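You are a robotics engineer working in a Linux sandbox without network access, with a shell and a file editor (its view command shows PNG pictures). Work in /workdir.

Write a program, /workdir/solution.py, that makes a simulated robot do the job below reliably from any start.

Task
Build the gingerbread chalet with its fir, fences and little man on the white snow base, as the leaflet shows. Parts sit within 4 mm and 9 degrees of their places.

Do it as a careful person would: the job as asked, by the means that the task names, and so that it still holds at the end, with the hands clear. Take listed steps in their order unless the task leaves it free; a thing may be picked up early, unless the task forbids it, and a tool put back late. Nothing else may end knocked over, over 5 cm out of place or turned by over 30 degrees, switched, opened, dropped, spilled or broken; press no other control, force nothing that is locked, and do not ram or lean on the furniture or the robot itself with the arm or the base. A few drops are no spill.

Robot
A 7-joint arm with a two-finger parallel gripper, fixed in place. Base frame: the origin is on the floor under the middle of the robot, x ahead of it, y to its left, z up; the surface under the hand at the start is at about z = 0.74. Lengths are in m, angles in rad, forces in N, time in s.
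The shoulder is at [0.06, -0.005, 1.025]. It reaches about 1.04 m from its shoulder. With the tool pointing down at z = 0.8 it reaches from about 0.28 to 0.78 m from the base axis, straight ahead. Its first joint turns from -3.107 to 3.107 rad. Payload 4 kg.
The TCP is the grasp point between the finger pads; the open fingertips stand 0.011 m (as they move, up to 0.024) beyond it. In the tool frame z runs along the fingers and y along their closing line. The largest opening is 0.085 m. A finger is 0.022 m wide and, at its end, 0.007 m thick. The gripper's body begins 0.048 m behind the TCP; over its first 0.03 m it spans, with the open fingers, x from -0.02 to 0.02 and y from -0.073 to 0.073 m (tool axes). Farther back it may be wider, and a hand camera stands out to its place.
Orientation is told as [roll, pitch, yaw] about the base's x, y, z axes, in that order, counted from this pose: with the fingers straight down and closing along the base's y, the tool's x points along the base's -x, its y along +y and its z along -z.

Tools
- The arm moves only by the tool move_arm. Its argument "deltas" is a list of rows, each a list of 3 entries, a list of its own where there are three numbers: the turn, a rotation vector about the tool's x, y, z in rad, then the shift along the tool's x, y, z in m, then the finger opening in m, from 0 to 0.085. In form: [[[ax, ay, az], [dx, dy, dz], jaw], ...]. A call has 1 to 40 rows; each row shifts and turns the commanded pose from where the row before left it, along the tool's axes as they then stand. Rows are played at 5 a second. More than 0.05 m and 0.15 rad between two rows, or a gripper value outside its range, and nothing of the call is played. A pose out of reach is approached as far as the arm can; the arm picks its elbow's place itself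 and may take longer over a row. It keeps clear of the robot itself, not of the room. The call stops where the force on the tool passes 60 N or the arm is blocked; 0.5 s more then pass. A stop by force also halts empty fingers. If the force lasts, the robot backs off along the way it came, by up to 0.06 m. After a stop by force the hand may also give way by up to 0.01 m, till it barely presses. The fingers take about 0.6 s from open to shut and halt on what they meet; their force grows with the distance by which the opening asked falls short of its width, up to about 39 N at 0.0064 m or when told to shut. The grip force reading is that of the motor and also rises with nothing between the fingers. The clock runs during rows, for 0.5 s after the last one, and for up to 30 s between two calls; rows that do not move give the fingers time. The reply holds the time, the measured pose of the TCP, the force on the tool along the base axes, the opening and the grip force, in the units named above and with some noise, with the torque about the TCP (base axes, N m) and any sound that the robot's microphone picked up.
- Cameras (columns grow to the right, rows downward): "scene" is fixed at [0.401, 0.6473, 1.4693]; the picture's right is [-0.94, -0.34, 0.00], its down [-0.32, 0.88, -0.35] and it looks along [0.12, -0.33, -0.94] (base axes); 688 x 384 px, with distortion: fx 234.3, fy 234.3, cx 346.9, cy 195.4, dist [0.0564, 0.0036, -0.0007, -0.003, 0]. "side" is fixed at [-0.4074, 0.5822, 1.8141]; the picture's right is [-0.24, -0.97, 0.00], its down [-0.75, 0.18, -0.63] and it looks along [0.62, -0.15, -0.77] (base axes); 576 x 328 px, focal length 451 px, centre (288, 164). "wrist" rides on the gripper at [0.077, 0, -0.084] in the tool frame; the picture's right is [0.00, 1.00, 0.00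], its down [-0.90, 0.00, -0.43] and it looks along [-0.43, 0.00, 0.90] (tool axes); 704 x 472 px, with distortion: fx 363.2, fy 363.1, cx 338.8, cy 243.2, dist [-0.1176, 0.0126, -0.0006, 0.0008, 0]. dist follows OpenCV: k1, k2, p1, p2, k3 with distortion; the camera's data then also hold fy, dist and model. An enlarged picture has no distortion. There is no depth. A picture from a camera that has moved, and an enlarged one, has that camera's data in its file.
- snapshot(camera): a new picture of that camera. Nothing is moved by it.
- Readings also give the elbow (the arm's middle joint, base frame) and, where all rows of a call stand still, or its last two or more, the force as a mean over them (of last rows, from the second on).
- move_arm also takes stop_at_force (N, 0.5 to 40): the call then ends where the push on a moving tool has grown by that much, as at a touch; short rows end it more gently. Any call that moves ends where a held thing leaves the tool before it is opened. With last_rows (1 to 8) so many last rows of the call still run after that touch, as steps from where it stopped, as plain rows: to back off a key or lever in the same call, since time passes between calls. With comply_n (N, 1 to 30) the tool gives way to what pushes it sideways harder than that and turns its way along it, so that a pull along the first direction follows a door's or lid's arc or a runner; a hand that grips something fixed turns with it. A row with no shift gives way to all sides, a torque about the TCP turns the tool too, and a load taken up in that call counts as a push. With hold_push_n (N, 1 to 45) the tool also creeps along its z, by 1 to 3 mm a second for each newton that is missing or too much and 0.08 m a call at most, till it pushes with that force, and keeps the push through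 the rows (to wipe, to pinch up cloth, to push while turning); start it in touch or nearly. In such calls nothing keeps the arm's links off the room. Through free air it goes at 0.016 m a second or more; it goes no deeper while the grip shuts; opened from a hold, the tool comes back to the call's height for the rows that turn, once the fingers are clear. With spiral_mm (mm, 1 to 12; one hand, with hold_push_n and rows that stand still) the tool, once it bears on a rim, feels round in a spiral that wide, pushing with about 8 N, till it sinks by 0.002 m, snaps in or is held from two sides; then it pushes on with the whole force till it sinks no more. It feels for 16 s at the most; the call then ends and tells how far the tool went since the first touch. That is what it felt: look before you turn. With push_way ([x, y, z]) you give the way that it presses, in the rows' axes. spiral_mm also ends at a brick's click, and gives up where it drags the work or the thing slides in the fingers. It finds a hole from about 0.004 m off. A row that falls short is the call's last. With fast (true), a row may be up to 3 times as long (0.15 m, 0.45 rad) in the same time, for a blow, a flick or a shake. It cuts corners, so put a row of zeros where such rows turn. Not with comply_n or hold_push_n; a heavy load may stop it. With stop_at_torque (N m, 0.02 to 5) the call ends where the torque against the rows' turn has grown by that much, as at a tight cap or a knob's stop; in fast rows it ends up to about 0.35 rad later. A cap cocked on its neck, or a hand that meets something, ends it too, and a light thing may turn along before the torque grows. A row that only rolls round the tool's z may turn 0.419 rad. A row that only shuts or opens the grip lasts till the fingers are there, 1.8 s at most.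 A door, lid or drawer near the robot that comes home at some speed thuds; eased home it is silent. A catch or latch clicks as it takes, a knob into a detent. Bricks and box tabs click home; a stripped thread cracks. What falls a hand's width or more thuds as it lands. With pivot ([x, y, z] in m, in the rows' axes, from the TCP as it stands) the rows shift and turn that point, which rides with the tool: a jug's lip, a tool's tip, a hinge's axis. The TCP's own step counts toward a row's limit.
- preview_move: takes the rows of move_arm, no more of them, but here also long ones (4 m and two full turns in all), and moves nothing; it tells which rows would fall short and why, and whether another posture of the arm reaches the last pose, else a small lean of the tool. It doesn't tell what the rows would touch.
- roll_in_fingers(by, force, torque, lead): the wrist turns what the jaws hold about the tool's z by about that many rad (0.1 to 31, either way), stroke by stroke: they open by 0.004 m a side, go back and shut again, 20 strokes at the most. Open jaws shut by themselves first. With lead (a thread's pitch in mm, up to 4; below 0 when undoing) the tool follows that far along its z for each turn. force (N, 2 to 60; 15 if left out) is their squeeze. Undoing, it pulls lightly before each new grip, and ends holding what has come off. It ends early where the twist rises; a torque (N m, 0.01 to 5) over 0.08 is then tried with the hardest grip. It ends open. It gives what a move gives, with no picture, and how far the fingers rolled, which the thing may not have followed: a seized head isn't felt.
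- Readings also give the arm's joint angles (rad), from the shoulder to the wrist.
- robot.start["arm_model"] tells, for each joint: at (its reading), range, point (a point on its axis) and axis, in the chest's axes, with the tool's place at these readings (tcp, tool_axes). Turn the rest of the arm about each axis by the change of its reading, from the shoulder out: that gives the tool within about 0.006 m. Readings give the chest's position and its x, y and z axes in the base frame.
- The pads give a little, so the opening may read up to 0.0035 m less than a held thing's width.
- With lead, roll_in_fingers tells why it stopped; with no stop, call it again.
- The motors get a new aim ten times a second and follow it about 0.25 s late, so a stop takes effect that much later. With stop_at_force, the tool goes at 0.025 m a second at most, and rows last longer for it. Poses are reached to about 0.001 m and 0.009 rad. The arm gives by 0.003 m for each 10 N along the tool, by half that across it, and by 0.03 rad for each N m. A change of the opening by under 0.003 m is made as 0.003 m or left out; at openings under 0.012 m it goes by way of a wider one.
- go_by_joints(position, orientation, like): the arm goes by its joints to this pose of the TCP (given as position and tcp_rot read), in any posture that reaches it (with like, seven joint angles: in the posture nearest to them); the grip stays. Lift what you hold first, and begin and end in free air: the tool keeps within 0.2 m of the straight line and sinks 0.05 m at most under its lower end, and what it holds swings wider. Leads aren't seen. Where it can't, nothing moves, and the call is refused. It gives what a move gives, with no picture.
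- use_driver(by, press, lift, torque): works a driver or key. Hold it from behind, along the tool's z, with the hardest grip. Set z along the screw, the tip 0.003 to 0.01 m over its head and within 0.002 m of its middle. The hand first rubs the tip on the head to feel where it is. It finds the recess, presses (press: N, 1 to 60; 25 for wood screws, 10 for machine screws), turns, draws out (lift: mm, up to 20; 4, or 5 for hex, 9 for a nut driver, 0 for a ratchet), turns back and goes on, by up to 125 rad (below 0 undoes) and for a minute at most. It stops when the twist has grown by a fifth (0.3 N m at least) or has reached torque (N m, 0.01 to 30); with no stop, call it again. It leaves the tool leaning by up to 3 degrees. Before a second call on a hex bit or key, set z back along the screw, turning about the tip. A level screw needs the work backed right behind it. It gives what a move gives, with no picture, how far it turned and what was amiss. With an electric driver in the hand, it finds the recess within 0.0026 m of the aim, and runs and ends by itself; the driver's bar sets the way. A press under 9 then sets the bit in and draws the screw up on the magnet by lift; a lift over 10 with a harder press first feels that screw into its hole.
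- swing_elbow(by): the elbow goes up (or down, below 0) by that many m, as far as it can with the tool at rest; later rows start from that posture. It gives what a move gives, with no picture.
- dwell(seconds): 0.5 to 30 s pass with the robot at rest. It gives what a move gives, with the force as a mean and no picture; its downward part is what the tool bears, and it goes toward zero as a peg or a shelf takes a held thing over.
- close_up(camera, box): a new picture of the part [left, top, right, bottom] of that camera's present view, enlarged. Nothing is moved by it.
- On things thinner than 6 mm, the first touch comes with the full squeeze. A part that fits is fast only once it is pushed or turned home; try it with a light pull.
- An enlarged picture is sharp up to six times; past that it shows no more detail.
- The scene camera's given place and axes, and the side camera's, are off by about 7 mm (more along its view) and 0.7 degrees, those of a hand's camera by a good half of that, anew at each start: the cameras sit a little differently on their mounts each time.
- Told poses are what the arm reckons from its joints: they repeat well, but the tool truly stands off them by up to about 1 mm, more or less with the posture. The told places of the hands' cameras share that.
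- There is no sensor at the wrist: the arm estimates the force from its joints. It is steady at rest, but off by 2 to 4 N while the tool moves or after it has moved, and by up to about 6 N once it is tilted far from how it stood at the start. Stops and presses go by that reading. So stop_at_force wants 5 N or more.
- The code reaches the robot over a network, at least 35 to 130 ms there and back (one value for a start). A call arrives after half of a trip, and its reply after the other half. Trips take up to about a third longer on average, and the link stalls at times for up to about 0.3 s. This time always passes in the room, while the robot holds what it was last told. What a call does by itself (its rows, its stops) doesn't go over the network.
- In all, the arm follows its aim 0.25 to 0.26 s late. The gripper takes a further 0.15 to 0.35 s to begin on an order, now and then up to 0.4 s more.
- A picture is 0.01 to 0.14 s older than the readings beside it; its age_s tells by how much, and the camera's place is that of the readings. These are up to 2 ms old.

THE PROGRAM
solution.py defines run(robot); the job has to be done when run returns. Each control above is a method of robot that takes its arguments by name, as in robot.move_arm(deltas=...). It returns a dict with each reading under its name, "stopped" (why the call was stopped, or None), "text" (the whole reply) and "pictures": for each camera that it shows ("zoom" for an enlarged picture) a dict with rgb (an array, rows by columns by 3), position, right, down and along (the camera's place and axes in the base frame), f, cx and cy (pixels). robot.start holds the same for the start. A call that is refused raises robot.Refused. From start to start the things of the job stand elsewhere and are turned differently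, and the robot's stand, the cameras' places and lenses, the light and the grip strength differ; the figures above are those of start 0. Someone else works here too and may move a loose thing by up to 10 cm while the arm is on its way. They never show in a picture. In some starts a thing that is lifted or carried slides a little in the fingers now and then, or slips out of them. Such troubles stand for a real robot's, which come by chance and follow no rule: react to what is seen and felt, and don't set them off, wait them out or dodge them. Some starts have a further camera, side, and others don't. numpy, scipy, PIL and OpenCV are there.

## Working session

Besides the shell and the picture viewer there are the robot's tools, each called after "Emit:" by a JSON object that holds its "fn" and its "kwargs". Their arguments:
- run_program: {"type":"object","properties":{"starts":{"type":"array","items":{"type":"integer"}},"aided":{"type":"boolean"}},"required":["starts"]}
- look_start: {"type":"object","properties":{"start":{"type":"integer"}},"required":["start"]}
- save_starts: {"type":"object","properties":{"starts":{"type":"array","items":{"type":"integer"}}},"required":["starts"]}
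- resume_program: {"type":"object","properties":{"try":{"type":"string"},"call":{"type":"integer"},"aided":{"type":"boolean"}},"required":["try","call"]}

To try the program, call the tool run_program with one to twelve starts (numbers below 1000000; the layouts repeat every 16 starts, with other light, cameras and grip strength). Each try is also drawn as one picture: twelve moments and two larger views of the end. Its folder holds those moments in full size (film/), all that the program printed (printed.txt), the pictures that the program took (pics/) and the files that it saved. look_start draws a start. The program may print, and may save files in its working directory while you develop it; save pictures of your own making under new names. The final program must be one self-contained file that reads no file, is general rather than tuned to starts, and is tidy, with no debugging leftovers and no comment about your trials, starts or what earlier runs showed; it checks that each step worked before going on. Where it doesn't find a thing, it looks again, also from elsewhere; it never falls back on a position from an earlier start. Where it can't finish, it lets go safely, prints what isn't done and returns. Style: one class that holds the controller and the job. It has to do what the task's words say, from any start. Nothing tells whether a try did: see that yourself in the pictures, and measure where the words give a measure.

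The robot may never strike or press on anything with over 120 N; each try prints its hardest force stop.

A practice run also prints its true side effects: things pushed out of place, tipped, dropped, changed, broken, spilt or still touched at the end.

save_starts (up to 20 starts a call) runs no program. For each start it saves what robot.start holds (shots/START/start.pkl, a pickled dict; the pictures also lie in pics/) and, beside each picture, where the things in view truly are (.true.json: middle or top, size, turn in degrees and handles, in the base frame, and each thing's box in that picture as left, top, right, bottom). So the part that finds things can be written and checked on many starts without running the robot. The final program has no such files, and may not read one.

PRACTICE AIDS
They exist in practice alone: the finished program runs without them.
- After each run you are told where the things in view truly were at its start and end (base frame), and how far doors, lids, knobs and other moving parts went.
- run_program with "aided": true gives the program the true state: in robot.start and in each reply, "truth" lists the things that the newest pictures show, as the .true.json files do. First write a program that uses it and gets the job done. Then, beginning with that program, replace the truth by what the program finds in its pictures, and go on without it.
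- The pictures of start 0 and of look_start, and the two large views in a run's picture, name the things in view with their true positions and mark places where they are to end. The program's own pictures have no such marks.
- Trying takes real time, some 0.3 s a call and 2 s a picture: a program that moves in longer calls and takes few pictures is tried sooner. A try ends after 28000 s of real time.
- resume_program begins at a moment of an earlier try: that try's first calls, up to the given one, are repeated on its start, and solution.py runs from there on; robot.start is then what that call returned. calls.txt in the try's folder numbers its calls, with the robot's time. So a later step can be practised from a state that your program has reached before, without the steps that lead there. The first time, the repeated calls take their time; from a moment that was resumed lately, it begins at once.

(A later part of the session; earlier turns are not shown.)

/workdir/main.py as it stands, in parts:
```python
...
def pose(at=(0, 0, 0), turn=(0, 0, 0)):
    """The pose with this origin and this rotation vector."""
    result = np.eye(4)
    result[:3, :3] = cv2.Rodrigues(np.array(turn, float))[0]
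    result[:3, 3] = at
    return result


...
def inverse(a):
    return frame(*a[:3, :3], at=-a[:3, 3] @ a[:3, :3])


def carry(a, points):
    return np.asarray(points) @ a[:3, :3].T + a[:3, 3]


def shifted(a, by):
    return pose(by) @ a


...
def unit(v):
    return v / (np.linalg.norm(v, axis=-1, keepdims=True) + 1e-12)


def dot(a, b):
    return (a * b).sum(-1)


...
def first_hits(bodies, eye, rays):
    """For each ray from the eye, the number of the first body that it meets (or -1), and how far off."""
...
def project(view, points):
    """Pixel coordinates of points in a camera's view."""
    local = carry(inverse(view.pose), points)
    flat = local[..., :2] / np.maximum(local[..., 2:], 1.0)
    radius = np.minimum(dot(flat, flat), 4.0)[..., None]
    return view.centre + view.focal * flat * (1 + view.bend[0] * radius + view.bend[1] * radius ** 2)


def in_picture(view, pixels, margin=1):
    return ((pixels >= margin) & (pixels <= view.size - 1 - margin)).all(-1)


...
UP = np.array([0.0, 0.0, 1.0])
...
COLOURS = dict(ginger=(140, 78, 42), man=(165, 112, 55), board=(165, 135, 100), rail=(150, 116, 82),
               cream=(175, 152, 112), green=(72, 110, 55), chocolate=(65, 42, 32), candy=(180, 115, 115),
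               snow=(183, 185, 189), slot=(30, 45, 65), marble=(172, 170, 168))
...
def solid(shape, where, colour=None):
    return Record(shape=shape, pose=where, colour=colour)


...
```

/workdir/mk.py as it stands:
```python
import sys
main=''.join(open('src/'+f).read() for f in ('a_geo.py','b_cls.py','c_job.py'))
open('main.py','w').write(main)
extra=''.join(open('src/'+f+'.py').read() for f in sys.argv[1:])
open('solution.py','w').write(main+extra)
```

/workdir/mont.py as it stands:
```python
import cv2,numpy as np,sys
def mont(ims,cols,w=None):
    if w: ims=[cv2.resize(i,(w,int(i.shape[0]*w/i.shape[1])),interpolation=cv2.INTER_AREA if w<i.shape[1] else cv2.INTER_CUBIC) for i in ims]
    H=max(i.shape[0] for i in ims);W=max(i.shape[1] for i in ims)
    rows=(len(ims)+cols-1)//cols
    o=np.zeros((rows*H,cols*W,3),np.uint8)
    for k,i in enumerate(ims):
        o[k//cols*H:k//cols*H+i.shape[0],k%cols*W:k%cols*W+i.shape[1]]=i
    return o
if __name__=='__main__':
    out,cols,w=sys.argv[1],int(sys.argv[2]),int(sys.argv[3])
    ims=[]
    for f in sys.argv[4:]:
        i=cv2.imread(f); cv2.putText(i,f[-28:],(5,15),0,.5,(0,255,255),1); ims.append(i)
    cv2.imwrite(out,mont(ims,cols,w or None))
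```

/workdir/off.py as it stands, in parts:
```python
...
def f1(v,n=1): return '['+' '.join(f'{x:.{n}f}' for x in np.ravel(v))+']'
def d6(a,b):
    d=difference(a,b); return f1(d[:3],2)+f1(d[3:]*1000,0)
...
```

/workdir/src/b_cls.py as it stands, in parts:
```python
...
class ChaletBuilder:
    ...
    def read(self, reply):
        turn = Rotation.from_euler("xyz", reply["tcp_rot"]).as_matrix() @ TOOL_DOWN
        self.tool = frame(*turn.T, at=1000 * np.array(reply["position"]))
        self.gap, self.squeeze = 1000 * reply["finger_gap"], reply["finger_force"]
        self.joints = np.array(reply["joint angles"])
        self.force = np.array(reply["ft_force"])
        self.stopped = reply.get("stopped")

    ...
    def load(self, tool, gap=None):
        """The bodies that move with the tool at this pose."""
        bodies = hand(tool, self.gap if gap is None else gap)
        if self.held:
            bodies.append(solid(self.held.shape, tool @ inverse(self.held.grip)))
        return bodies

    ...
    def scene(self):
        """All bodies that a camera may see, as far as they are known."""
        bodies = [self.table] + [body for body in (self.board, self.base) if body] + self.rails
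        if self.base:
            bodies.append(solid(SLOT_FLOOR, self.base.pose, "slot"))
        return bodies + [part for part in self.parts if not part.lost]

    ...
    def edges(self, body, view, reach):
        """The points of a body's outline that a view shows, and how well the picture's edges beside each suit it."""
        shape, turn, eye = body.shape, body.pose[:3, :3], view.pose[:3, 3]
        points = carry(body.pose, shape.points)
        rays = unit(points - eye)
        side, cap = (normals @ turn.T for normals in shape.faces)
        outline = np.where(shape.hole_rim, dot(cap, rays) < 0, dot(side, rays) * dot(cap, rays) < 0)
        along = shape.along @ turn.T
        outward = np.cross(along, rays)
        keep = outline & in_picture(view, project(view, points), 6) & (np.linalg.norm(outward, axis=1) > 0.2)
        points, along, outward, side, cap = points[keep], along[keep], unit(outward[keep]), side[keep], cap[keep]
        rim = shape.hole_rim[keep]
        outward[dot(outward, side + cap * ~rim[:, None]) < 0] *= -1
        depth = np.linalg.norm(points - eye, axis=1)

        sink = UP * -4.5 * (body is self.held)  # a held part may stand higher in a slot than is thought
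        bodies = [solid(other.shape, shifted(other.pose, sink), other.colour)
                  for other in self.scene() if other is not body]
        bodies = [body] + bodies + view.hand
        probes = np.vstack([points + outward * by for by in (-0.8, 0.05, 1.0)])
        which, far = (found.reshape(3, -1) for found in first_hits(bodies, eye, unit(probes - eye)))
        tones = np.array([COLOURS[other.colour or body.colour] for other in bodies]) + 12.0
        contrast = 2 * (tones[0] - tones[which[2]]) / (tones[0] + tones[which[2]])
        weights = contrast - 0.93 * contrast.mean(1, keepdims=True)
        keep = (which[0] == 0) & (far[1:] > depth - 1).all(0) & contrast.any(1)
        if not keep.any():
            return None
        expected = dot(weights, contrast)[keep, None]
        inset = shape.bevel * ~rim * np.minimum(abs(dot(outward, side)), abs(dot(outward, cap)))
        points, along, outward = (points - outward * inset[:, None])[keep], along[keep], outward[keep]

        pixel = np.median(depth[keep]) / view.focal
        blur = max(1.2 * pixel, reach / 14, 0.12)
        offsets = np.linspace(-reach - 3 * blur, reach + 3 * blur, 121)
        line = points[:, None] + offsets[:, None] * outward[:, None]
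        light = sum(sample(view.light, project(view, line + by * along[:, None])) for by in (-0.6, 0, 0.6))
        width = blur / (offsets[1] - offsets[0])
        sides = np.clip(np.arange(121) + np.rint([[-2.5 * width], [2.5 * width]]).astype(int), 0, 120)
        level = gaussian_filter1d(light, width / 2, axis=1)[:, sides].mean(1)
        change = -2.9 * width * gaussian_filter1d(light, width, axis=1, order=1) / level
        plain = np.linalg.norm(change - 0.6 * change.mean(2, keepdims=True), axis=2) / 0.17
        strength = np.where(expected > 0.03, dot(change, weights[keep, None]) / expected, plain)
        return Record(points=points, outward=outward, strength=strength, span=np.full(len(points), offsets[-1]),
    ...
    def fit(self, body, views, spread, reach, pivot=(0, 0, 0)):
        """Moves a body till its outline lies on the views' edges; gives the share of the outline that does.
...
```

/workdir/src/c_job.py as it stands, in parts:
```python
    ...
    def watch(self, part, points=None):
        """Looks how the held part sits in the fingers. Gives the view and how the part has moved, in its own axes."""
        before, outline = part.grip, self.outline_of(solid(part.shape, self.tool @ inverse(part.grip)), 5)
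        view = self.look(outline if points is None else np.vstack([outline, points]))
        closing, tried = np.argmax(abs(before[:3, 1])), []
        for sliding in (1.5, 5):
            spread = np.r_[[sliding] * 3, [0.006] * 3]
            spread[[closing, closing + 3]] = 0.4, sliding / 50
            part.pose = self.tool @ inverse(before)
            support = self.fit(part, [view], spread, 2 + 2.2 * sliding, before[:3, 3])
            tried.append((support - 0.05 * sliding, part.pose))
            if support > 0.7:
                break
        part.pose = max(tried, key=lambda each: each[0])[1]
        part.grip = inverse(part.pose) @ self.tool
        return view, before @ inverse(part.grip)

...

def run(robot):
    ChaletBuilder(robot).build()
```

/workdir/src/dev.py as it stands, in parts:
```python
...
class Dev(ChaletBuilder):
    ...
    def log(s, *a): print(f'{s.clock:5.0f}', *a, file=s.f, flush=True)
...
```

View /workdir/v/a.jpg

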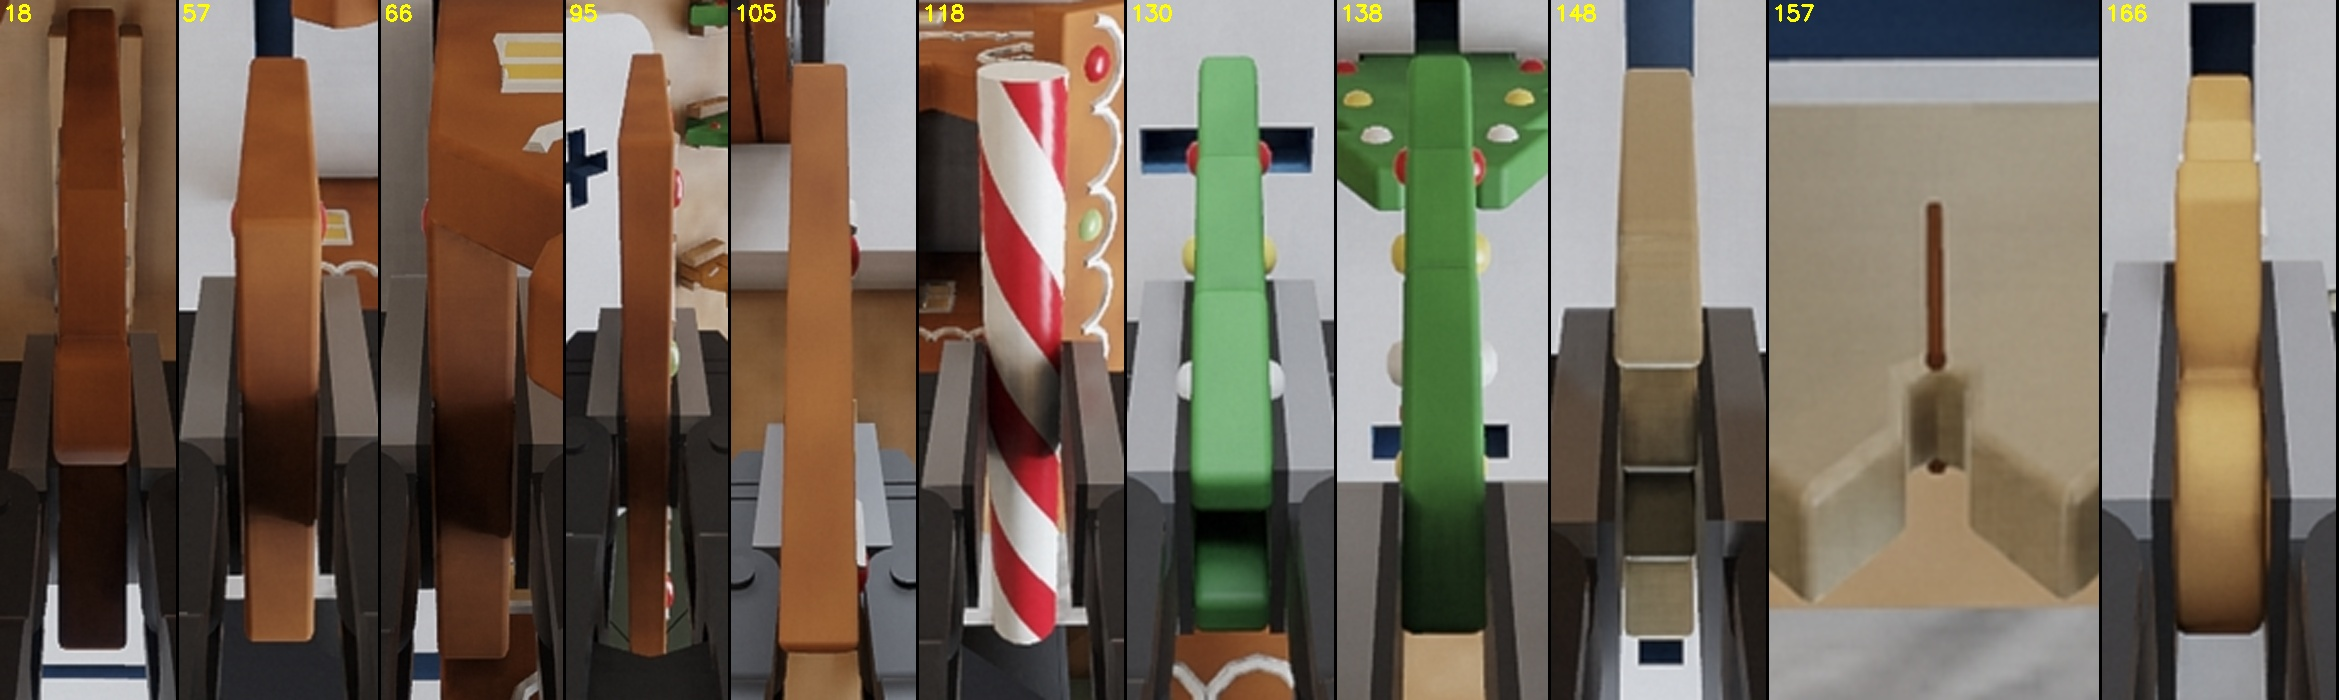

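```bash
cd /workdir && python3 - <<'EOF'
s=open('src/b_cls.py').read()
old=s[s.index("        outline = np.where(shape.hole_rim"):s.index("        pixel = np.median(depth[keep])")]
new='''        outline = np.where(shape.hole_rim, dot(cap, rays) < 0, dot(side, rays) * dot(cap, rays) < 0)
        corner = (shape.along[:, 2] > 0.5) & (dot(side, cap) < 0.8) & (body is self.held)
        along = shape.along @ turn.T
        outward = np.cross(along, rays)
        keep = (outline | corner & (dot(side, rays) < 0)) & in_picture(view, project(view, points), 6)
        keep &= np.linalg.norm(outward, axis=1) > 0.2
        points, along, outward, side, cap = points[keep], along[keep], unit(outward[keep]), side[keep], cap[keep]
        rim, outline, corner = shape.hole_rim[keep], outline[keep], corner[keep]
        outward[dot(outward, side + cap * ~rim[:, None]) < 0] *= -1
        depth = np.linalg.norm(points - eye, axis=1)

        sink = UP * -4.5 * (body is self.held)  # a held part may stand higher in a slot than is thought
        bodies = [solid(other.shape, shifted(other.pose, sink), other.colour)
                  for other in self.scene() if other is not body]
        bodies = [body] + bodies + view.hand
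        probes = np.vstack([points + outward * by for by in (-0.8, 0.05, 1.0)])
        which, far = (found.reshape(3, -1) for found in first_hits(bodies, eye, unit(probes - eye)))
        tones = np.array([COLOURS[other.colour or body.colour] for other in bodies]) + 12.0
        contrast = 2 * (tones[0] - tones[which[2]]) / (tones[0] + tones[which[2]])
        weights = contrast - 0.93 * contrast.mean(1, keepdims=True)
        keep = (which[0] == 0) & (far[1] > depth - 1)
        keep &= np.where(which[2] == 0, corner, contrast.any(1) & (far[2] > depth - 1))
        if not keep.any():
            return None
        expected = dot(weights, contrast)[keep, None]
        inset = shape.bevel * (outline & ~rim) * np.minimum(abs(dot(outward, side)), abs(dot(outward, cap)))
        points, along, outward = (points - outward * inset[:, None])[keep], along[keep], outward[keep]

'''
s=s.replace(old,new)
open('src/b_cls.py','w').write(s)
s=open('src/c_job.py').read()
old=s[s.index("        closing, tried = np.argmax"):s.index("        part.grip = inverse(part.pose) @ self.tool\n        return view")]
new='''        part.pose, tried = self.tool @ inverse(before), []
        closing = np.round(abs(before[:3, 1]))
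        self.fit(part, [view], np.r_[0.4 * closing, 0.006 * (1 - closing)], 2.5, before[:3, 3])
        centred, downward = part.pose, SIDE + (1 - SIDE) * abs(part.pose[2, :3])
        for sliding in (1.5, 5):
            part.pose = centred
            spread = sliding * np.r_[downward * (1 - closing), closing / 50]
            support = self.fit(part, [view], spread, 2 + 2.2 * sliding, before[:3, 3])
            tried.append((support - 0.05 * sliding, part.pose))
        part.pose = max(tried, key=lambda each: each[0])[1]
'''
s=s.replace(old,new)
s=s.replace("def run(robot):","SIDE = 0.4\ndef run(robot):")
open('src/c_job.py','w').write(s)
EOF
python3 mk.py dev && cat > t9.py <<'EOF'
from off import *
import re,os
run=sys.argv[1]; only=sys.argv[2:] 
if os.environ.get('SIDE'): main.SIDE=float(os.environ['SIDE'])
first=None; lastL=None
rng=np.random.default_rng(1); errs=[]
for line in open(f'runs/{run}/log.txt'):
    if 'PICK c' in line: first=None
    m=re.search(r'fit(\d+) L\[(\d+)\] (\w+)\*',line)
    if not m or m[2]==lastL or (only and m[3] not in only): continue
    lastL=m[2]
    c,b,views,d=load(run,int(m[1])); v=views[0]
    if first is None: first=b.grip
    c.tool=v.tool; c.look=lambda p=None: v
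    sup=[]; fit=c.fit
    def f2(*a): r=fit(*a); sup.append(r); return r
    c.fit=f2
    b.grip=first; _,mo=c.watch(b); res=[]; s0=f1(sup,2)
    ref=b.grip; up=b.pose[2,:3]
    for k in range(3):
        closing=np.argmax(abs(first[:3,1])); 
        sh=rng.normal(size=3)*.7+up*rng.normal()*3; tu=np.zeros(3); tu[closing]=rng.normal()*.04
        if k==0: sh=up*-3; tu*=0
        sh[closing]=0
        piv=pose(first[:3,3]); b.grip=piv@pose(sh,tu)@inverse(piv)@first; g0=b.grip
        c.watch(b); cs=b.shape.corners
        e0=np.linalg.norm(carry(ref@inverse(g0),cs)-cs,axis=1).max(); e1=np.linalg.norm(carry(ref@inverse(b.grip),cs)-cs,axis=1).max()
        res.append(f'{e0:.1f}>{e1:.1f}'); errs.append(e1)
    print(m[1],m[3],s0,d6(np.eye(4),mo),*res)
errs=np.array(errs); print((errs>1.5).sum(),(errs>3).sum(),len(errs))
EOF
time python3 t9.py 023_start0
```

```text
2 gable [0.75 0.84 0.82] [0.26 0.09 0.11][-0 2 5] 3.2>0.3 2.3>0.3 1.5>0.3
4 gable [0.94 0.84 0.87] [0.42 0.07 0.16][-1 1 8] 3.3>0.4 11.8>0.2 2.0>1.3
6 gable [0.95 0.87 0.84] [-1.58 0.62 -0.02][2 1 -17] 3.5>0.3 1.5>0.2 4.5>0.2
7 gable [0.99 0.84 0.79] [-1.40 0.43 0.03][1 1 -19] 3.7>0.4 3.1>0.6 5.1>0.1
9 gable [0.83 0.70 0.69] [-2.78 0.67 -0.38][5 3 -36] 4.8>0.3 5.7>3.4 4.0>1.1
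10 gable [0.64 0.37 0.68] [-8.87 4.03 0.14][-2 1 -132] 10.7>12.2 6.7>0.5 11.9>0.3
11 gable [0.71 0.33 0.76] [-8.80 4.02 -0.20][3 2 -132] 10.8>0.0 11.0>1.4 11.3>0.2
13 gable [0.67 0.32 0.74] [-8.83 4.41 -0.07][1 1 -122] 10.9>1.4 15.3>0.1 8.0>2.2
15 gable [0.66 0.46 0.59] [2.35 1.03 0.00][-0 2 29] 3.8>15.2 3.0>15.2 3.6>5.8
16 gable [0.57 0.66 0.66] [2.32 1.27 0.29][-4 2 22] 3.3>0.5 5.3>0.4 3.5>0.9
18 gable [0.59 0.25 0.51] [-12.18 0.93 0.45][-6 1 -130] 14.8>0.4 16.6>14.2 10.6>8.4
20 gable [0.50 0.40 0.53] [2.52 1.21 0.35][-5 2 24] 3.4>3.6 4.9>5.7 10.2>16.6
22 gable [0.58 0.20 0.49] [-12.03 1.80 0.21][-4 3 -114] 14.1>13.1 15.4>9.8 16.9>9.7
24 gable [0.46 0.42 0.72] [-12.76 7.90 -0.32][6 1 -117] 16.3>0.3 21.7>6.3 16.9>0.7
25 gable [0.53 0.63 0.63] [1.10 0.70 -0.26][3 3 3] 2.4>0.9 0.9>0.2 2.4>1.7
26 gable [0.51 0.27 0.27] [-0.75 0.87 -0.19][3 -1 -8] 2.8>2.8 5.2>21.9 6.7>6.9
30 gable [0.96 0.92 0.92] [-0.26 0.39 0.04][1 2 7] 3.0>0.3 2.8>0.2 3.9>0.5
32 gable [0.97 0.88 0.88] [-0.20 0.35 0.11][-0 1 5] 2.9>0.4 2.8>0.2 6.3>0.5
34 gable [0.86 0.90 0.81] [-2.65 1.04 -0.34][5 3 -27] 4.1>0.3 4.0>0.4 7.3>1.1
35 gable [0.64 0.34 0.76] [-9.02 3.68 0.25][-4 2 -119] 10.3>0.1 14.9>0.3 17.6>16.0
37 gable [0.73 0.43 0.73] [-9.58 6.94 -0.10][2 1 -133] 13.6>0.0 14.4>5.3 16.2>0.2
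39 gable [0.73 0.32 0.74] [-9.14 3.71 -0.13][3 1 -134] 11.1>0.0 12.9>0.1 8.6>1.5
41 gable [0.69 0.37 0.79] [-9.77 4.19 0.10][-1 1 -127] 11.8>0.0 12.2>13.0 12.8>12.2
42 gable [0.70 0.51 0.54] [0.14 -2.60 0.08][-0 1 11] 6.1>17.1 5.8>6.1 1.7>0.9
45 gable [0.71 0.62 0.70] [0.87 1.20 0.19][-0 4 11] 2.5>1.6 6.5>1.6 6.5>1.6
47 gable [0.80 0.68 0.80] [1.85 0.94 0.13][0 4 20] 3.5>0.4 5.8>1.9 3.2>0.4
49 gable [0.88 0.66 0.76] [-1.26 1.66 -0.23][3 1 -18] 2.5>0.5 1.5>0.9 13.6>1.0
50 gable [0.92 0.71 0.76] [-1.27 1.56 -0.11][2 2 -21] 2.7>0.8 8.0>1.9 5.7>0.6
52 gable [0.82 0.38 0.49] [-1.48 1.85 0.09][-2 2 -20] 2.6>0.4 3.6>1.0 3.5>1.0
53 gable [0.88 0.63 0.47] [-1.22 1.50 0.12][-1 4 -23] 2.9>1.0 5.9>3.1 9.3>6.0
57 wall [0.58 0.80 0.80] [-0.01 -0.04 0.29][-3 1 -0] 3.1>0.1 3.5>1.1 3.1>1.2
60 wall [0.56 0.73 0.87] [0.07 0.11 0.28][-3 3 3] 3.0>0.6 5.6>0.8 3.0>2.7
63 wall [0.60 0.93 0.93] [0.23 -1.00 0.24][-3 3 -1] 4.0>0.2 2.5>0.4 0.7>0.3
64 wall [0.56 1.00 1.00] [0.05 -0.78 -0.24][1 1 -4] 3.9>0.2 5.5>0.4 1.5>0.3
65 wall [0.79 0.75 0.57] [-0.72 -0.52 0.03][0 1 -13] 4.0>4.3 5.3>6.6 8.7>8.7
66 wall [0.91 0.90 0.90] [0.00 -0.00 0.02][0 2 -0] 3.0>3.0 2.0>2.0 5.5>5.5
69 wall [0.55 0.73 0.80] [0.19 -0.37 0.33][-3 6 -1] 3.4>2.9 4.1>0.3 6.7>3.3
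72 wall [0.50 0.67 0.73] [0.03 -0.30 0.34][-4 5 -5] 3.5>2.4 4.4>1.3 4.9>0.5
75 wall [0.48 0.67 0.80] [0.18 -0.37 -0.27][3 1 -1] 3.4>0.2 2.7>0.4 2.6>0.2
77 wall [0.58 1.00 0.93] [0.29 -0.52 0.52][-2 1 -0] 3.6>0.6 8.7>0.8 4.2>0.7
78 wall [0.93 0.80 0.83] [0.20 -0.32 0.07][-0 3 6] 3.5>3.2 5.2>4.2 6.2>4.7
79 wall [0.91 0.91 0.91] [0.00 -0.00 0.05][0 2 -0] 3.0>3.0 3.0>3.0 5.6>5.6
82 door [1.00 1.00 1.00] [0.02 -0.25 -0.24][3 -0 0] 3.3>1.8 1.7>1.5 3.5>2.0
84 door [1.00 1.00 1.00] [0.01 -0.26 -0.23][2 -0 0] 3.3>1.9 2.7>0.4 4.1>3.7
86 door [0.00 0.00 0.00] [0.00 0.00 -0.00][-0 -0 0] 3.0>3.6 4.7>4.7 4.2>4.5
88 door [0.00 0.00 0.00] [-0.00 0.00 0.00][-0 0 -0] 3.0>3.0 5.2>5.2 5.5>5.5
95 roof [0.71 0.87 0.87] [-0.59 0.00 -0.14][-1 -2 -8] 2.6>2.2 6.0>4.6 6.8>5.3
97 roof [0.88 0.88 0.88] [-0.56 0.00 -0.20][-1 -0 -6] 2.5>2.3 4.5>2.4 1.9>0.9
99 roof [0.85 0.88 0.88] [-0.44 0.00 -0.20][-0 0 -6] 2.5>2.5 3.7>1.8 4.9>1.8
100 roof [0.77 1.00 1.00] [-0.27 0.00 -0.17][-3 -2 -2] 2.3>2.3 5.3>3.1 3.1>2.3
105 roof [0.59 0.92 0.87] [-1.00 0.33 -0.26][2 2 1] 4.2>0.2 1.5>0.0 6.4>0.2
106 roof [0.66 0.92 0.87] [-0.91 0.36 -0.24][1 2 1] 4.1>0.8 5.1>0.3 10.1>6.0
107 roof [0.74 0.82 0.82] [-1.23 0.32 -0.13][2 -0 -6] 4.3>0.7 5.5>4.2 7.8>1.1
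108 roof [0.75 0.91 0.91] [-1.25 0.28 -0.12][2 -0 -7] 4.3>0.6 7.3>1.1 6.3>1.0
118 candy [0.52 0.68 0.71] [-0.06 0.15 0.12][-4 -1 -0] 3.1>3.7 3.2>3.7 3.0>0.5
121 candy [0.57 0.68 0.71] [-0.08 -0.50 0.19][-1 -1 -0] 3.5>4.5 3.5>4.6 1.4>2.2
124 candy [0.80 0.68 0.71] [-0.09 -0.73 0.31][-4 -1 -0] 4.0>4.9 5.5>4.5 4.9>6.0
130 lower_fir [0.74 0.82 0.91] [0.76 -0.91 -0.14][1 0 7] 4.2>1.2 5.4>1.0 5.4>1.4
132 lower_fir [0.77 0.74 0.83] [0.76 -1.10 -0.12][0 0 8] 4.4>1.6 4.5>1.8 1.9>1.8
134 lower_fir [0.88 0.95 0.96] [1.05 -0.72 -0.27][3 1 10] 4.1>1.2 7.7>1.2 2.7>1.0
135 lower_fir [0.78 0.86 0.91] [1.01 -0.76 -0.18][1 1 9] 4.1>1.0 2.8>1.7 3.2>1.8
138 upper_fir [0.91 0.59 0.52] [1.13 -0.54 -0.24][1 0 10] 4.0>3.1 5.0>4.7 1.1>1.6
140 upper_fir [0.74 0.84 0.75] [1.16 -0.57 -0.22][1 0 10] 4.0>0.2 8.2>7.6 5.2>0.5
142 upper_fir [0.87 0.96 0.95] [1.09 -0.60 -0.13][0 -0 9] 4.0>0.5 4.1>2.3 6.9>0.1
143 upper_fir [1.00 0.84 0.80] [1.54 0.17 -0.49][3 1 14] 3.5>0.7 1.2>1.0 5.4>1.7
144 upper_fir [0.99 0.96 0.95] [1.40 -0.39 -0.16][1 0 12] 4.0>1.8 5.7>0.9 12.4>5.7
145 upper_fir [0.99 1.00 1.00] [1.11 -0.52 -0.07][0 0 9] 3.9>0.7 4.4>1.0 10.6>1.8
148 fence [0.96 0.64 0.71] [-0.61 0.76 0.14][0 1 -9] 2.6>0.4 7.3>0.4 4.7>1.7
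150 fence [0.96 0.72 0.75] [-0.62 0.79 0.18][-1 1 -8] 2.5>0.3 3.7>1.7 1.0>0.7
152 fence [0.84 0.51 0.51] [-0.20 0.09 0.37][-3 1 -4] 3.0>0.9 10.5>10.7 4.6>1.2
154 fence [0.71 0.64 0.73] [-0.81 0.16 0.41][-2 2 -21] 3.5>1.3 1.6>1.9 2.6>1.1
157 fence [0.71 0.75 0.72] [0.12 -0.21 0.20][6 4 3] 3.3>0.7 4.6>0.8 4.1>0.9
159 fence [0.69 0.83 0.85] [0.03 -0.20 -0.10][15 3 1] 3.3>0.7 2.2>0.8 2.8>0.7
161 fence [0.56 0.46 0.53] [0.10 0.44 0.25][-4 -2 2] 2.7>0.5 1.8>1.9 1.3>1.7
163 fence [0.59 0.72 0.79] [0.02 0.73 0.57][-8 -0 0] 2.4>0.5 4.4>0.3 2.3>2.3
166 man [0.91 0.72 0.70] [0.35 0.64 0.26][-4 1 2] 2.4>0.7 2.3>0.8 3.9>0.8
168 man [1.00 0.72 0.70] [0.42 0.61 -0.13][0 1 3] 2.5>0.7 6.7>0.7 7.5>1.3
170 man [0.91 0.58 0.57] [1.53 0.81 -0.23][2 0 19] 2.9>0.6 4.0>3.9 4.0>3.9
171 man [0.77 0.52 0.85] [4.02 1.69 -0.24][2 0 49] 4.4>0.1 7.7>0.0 10.5>6.6
104 60 237/workdir/main.py:623: RuntimeWarning: invalid value encountered in divide
  strength = np.where(expected > 0.03, dot(change, weights[keep, None]) / expected, plain)

real	0m39.642s
user	1m11.393s
sys	0m0.151s
```

```bash
cd /workdir && ls shots/3 shots/3/pics | head -20; python3 -c "
import json,glob
f=sorted(glob.glob('shots/3/**/*.true.json',recursive=True))[0]; d=json.load(open(f)); print(type(d), str(d)[:900])"; cat truth.py | head -30
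```

```text
shots/3:
pics
start.pkl

shots/3/pics:
000_scene.json
000_scene.png
000_scene.true.json
000_side.json
000_side.png
000_side.true.json
000_wrist.json
000_wrist.png
000_wrist.true.json
<class 'dict'> {'time_s': 0.0, 'things': [{'name': 'snow base', 'centre': [0.537, 0.368, 0.765], 'size': [0.24, 0.18, 0.026], 'yaw': -129.0, 'tilt': 0, 'foot_top_z': [0.752, 0.778], 'box': [478, 119, 580, 216]}, {'name': 'gingerbread gable', 'centre': [0.407, 0.563, 0.805], 'size': [0.09, 0.01, 0.107], 'yaw': -46.0, 'tilt': 0, 'foot_top_z': [0.752, 0.859], 'box': [425, 151, 466, 170]}, {'name': 'gingerbread wall', 'centre': [0.328, 0.486, 0.781], 'size': [0.068, 0.01, 0.058], 'yaw': -46.0, 'tilt': 0, 'foot_top_z': [0.752, 0.81], 'box': [436, 195, 470, 207]}, {'name': 'gingerbread roof', 'centre': [0.31, 0.635, 0.791], 'size': [0.116, 0.078, 0.008], 'yaw': -46.0, 'tilt': 90, 'foot_top_z': [0.752, 0.83], 'box': [381, 167, 429, 184]}, {'name': 'white chocolate fence', 'centre': [0.697, 0.147, 0.772], 'size': [0.056, 0.008, 0.04], 'yaw': -46.0, 'tilt': 0, 'foot_top_z': [0.752, 0.792], 'box': [614, 158, 652
import json,pickle,numpy as np,glob
def things(s):
    out=[]
    for f in sorted(glob.glob(f'/workdir/shots/{s}/pics/*.true.json')):
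        for t in json.load(open(f))['things']:
            if not any(u['name']==t['name'] and u.get('centre')==t.get('centre') for u in out): out.append(t)
    return out
```

```bash
cd /workdir && python3 mont.py v/a.jpg 3 600 runs/023_start0/F{104,101,117}.jpg runs/023_start0/F{125,115,081}.jpg; grep -E "^ *[0-9]+ fit.* (gable|wall|roof|door|candy|lower_fir|upper_fir|fence|man) " runs/023_start0/log.txt | cut -c7-70 | awk '{print $1,$2,$3,$4,$5}' | tr '\n' ';'
```

```text
fit1 L[1] gable 0.91/106 [1.01;fit28 L[18] gable 0.91/96 [-0.21;fit29 L[19] gable 0.91/104 [0.52;fit43 L[28] gable 0.89/140 [-0.38;fit44 L[29] gable 0.76/105 [-0.64;fit54 L[36] gable 0.90/140 [-0.18;fit55 L[36, 37] gable 0.82/250;fit56 L[38] wall 0.62/133 [1.09;fit67 L[45] wall 0.93/57 [-0.36;fit68 L[46] wall 0.77/132 [1.04;fit80 L[53] wall 0.93/24 [-0.02;fit81 L[54] door 0.73/28 [0.79;fit90 L[59] door 0.36/56 [0.03;fit91 L[59, 60] door 0.42/116;fit92 L[61] door 0.07/67 [0.58;fit93 L[61, 62] door 0.06/132;fit94 L[63] roof 0.73/124 [0.92;fit101 L[68] roof 0.61/171 [0.94;fit102 L[69] roof 0.32/186 [0.00;fit103 L[70] roof 0.92/191 [1.10;fit104 L[71] roof 0.33/185 [0.00;fit109 L[76] roof 0.95/174 [-0.68;fit110 L[77] roof 0.96/187 [0.24;fit111 L[78] roof 0.91/182 [-0.11;fit112 L[79] roof 0.95/187 [0.16;fit113 L[80] roof 0.93/182 [0.04;fit114 L[81] roof 0.95/187 [0.06;fit115 L[82] roof 0.28/172 [-1.80;fit116 L[82, 83] roof 0.31/382;fit117 L[84] candy 0.58/72 [-0.65;fit125 L[88] candy 0.37/71 [0.07;fit126 L[88, 89] candy 0.26/143;fit127 L[90] candy 0.00/66 [0.00;fit128 L[90, 91] candy 0.00/134;fit129 L[92] lower_fir 0.83/88 [0.55;fit136 L[97] lower_fir 0.90/133 [-0.38;fit137 L[98] upper_fir 0.82/78 [0.18;fit146 L[105] upper_fir 0.94/110 [-0.05;fit147 L[106] fence 0.98/86 [1.32;fit155 L[111] fence 0.92/78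 [-0.05;fit156 L[112] fence 0.91/95 [0.94;fit164 L[117] fence 0.70/76 [0.36;fit165 L[118] man 0.55/71 [1.21;fit172 L[123] man 0.80/89 [-0.11;fit173 L[123, 124] man 0.80/177;
```

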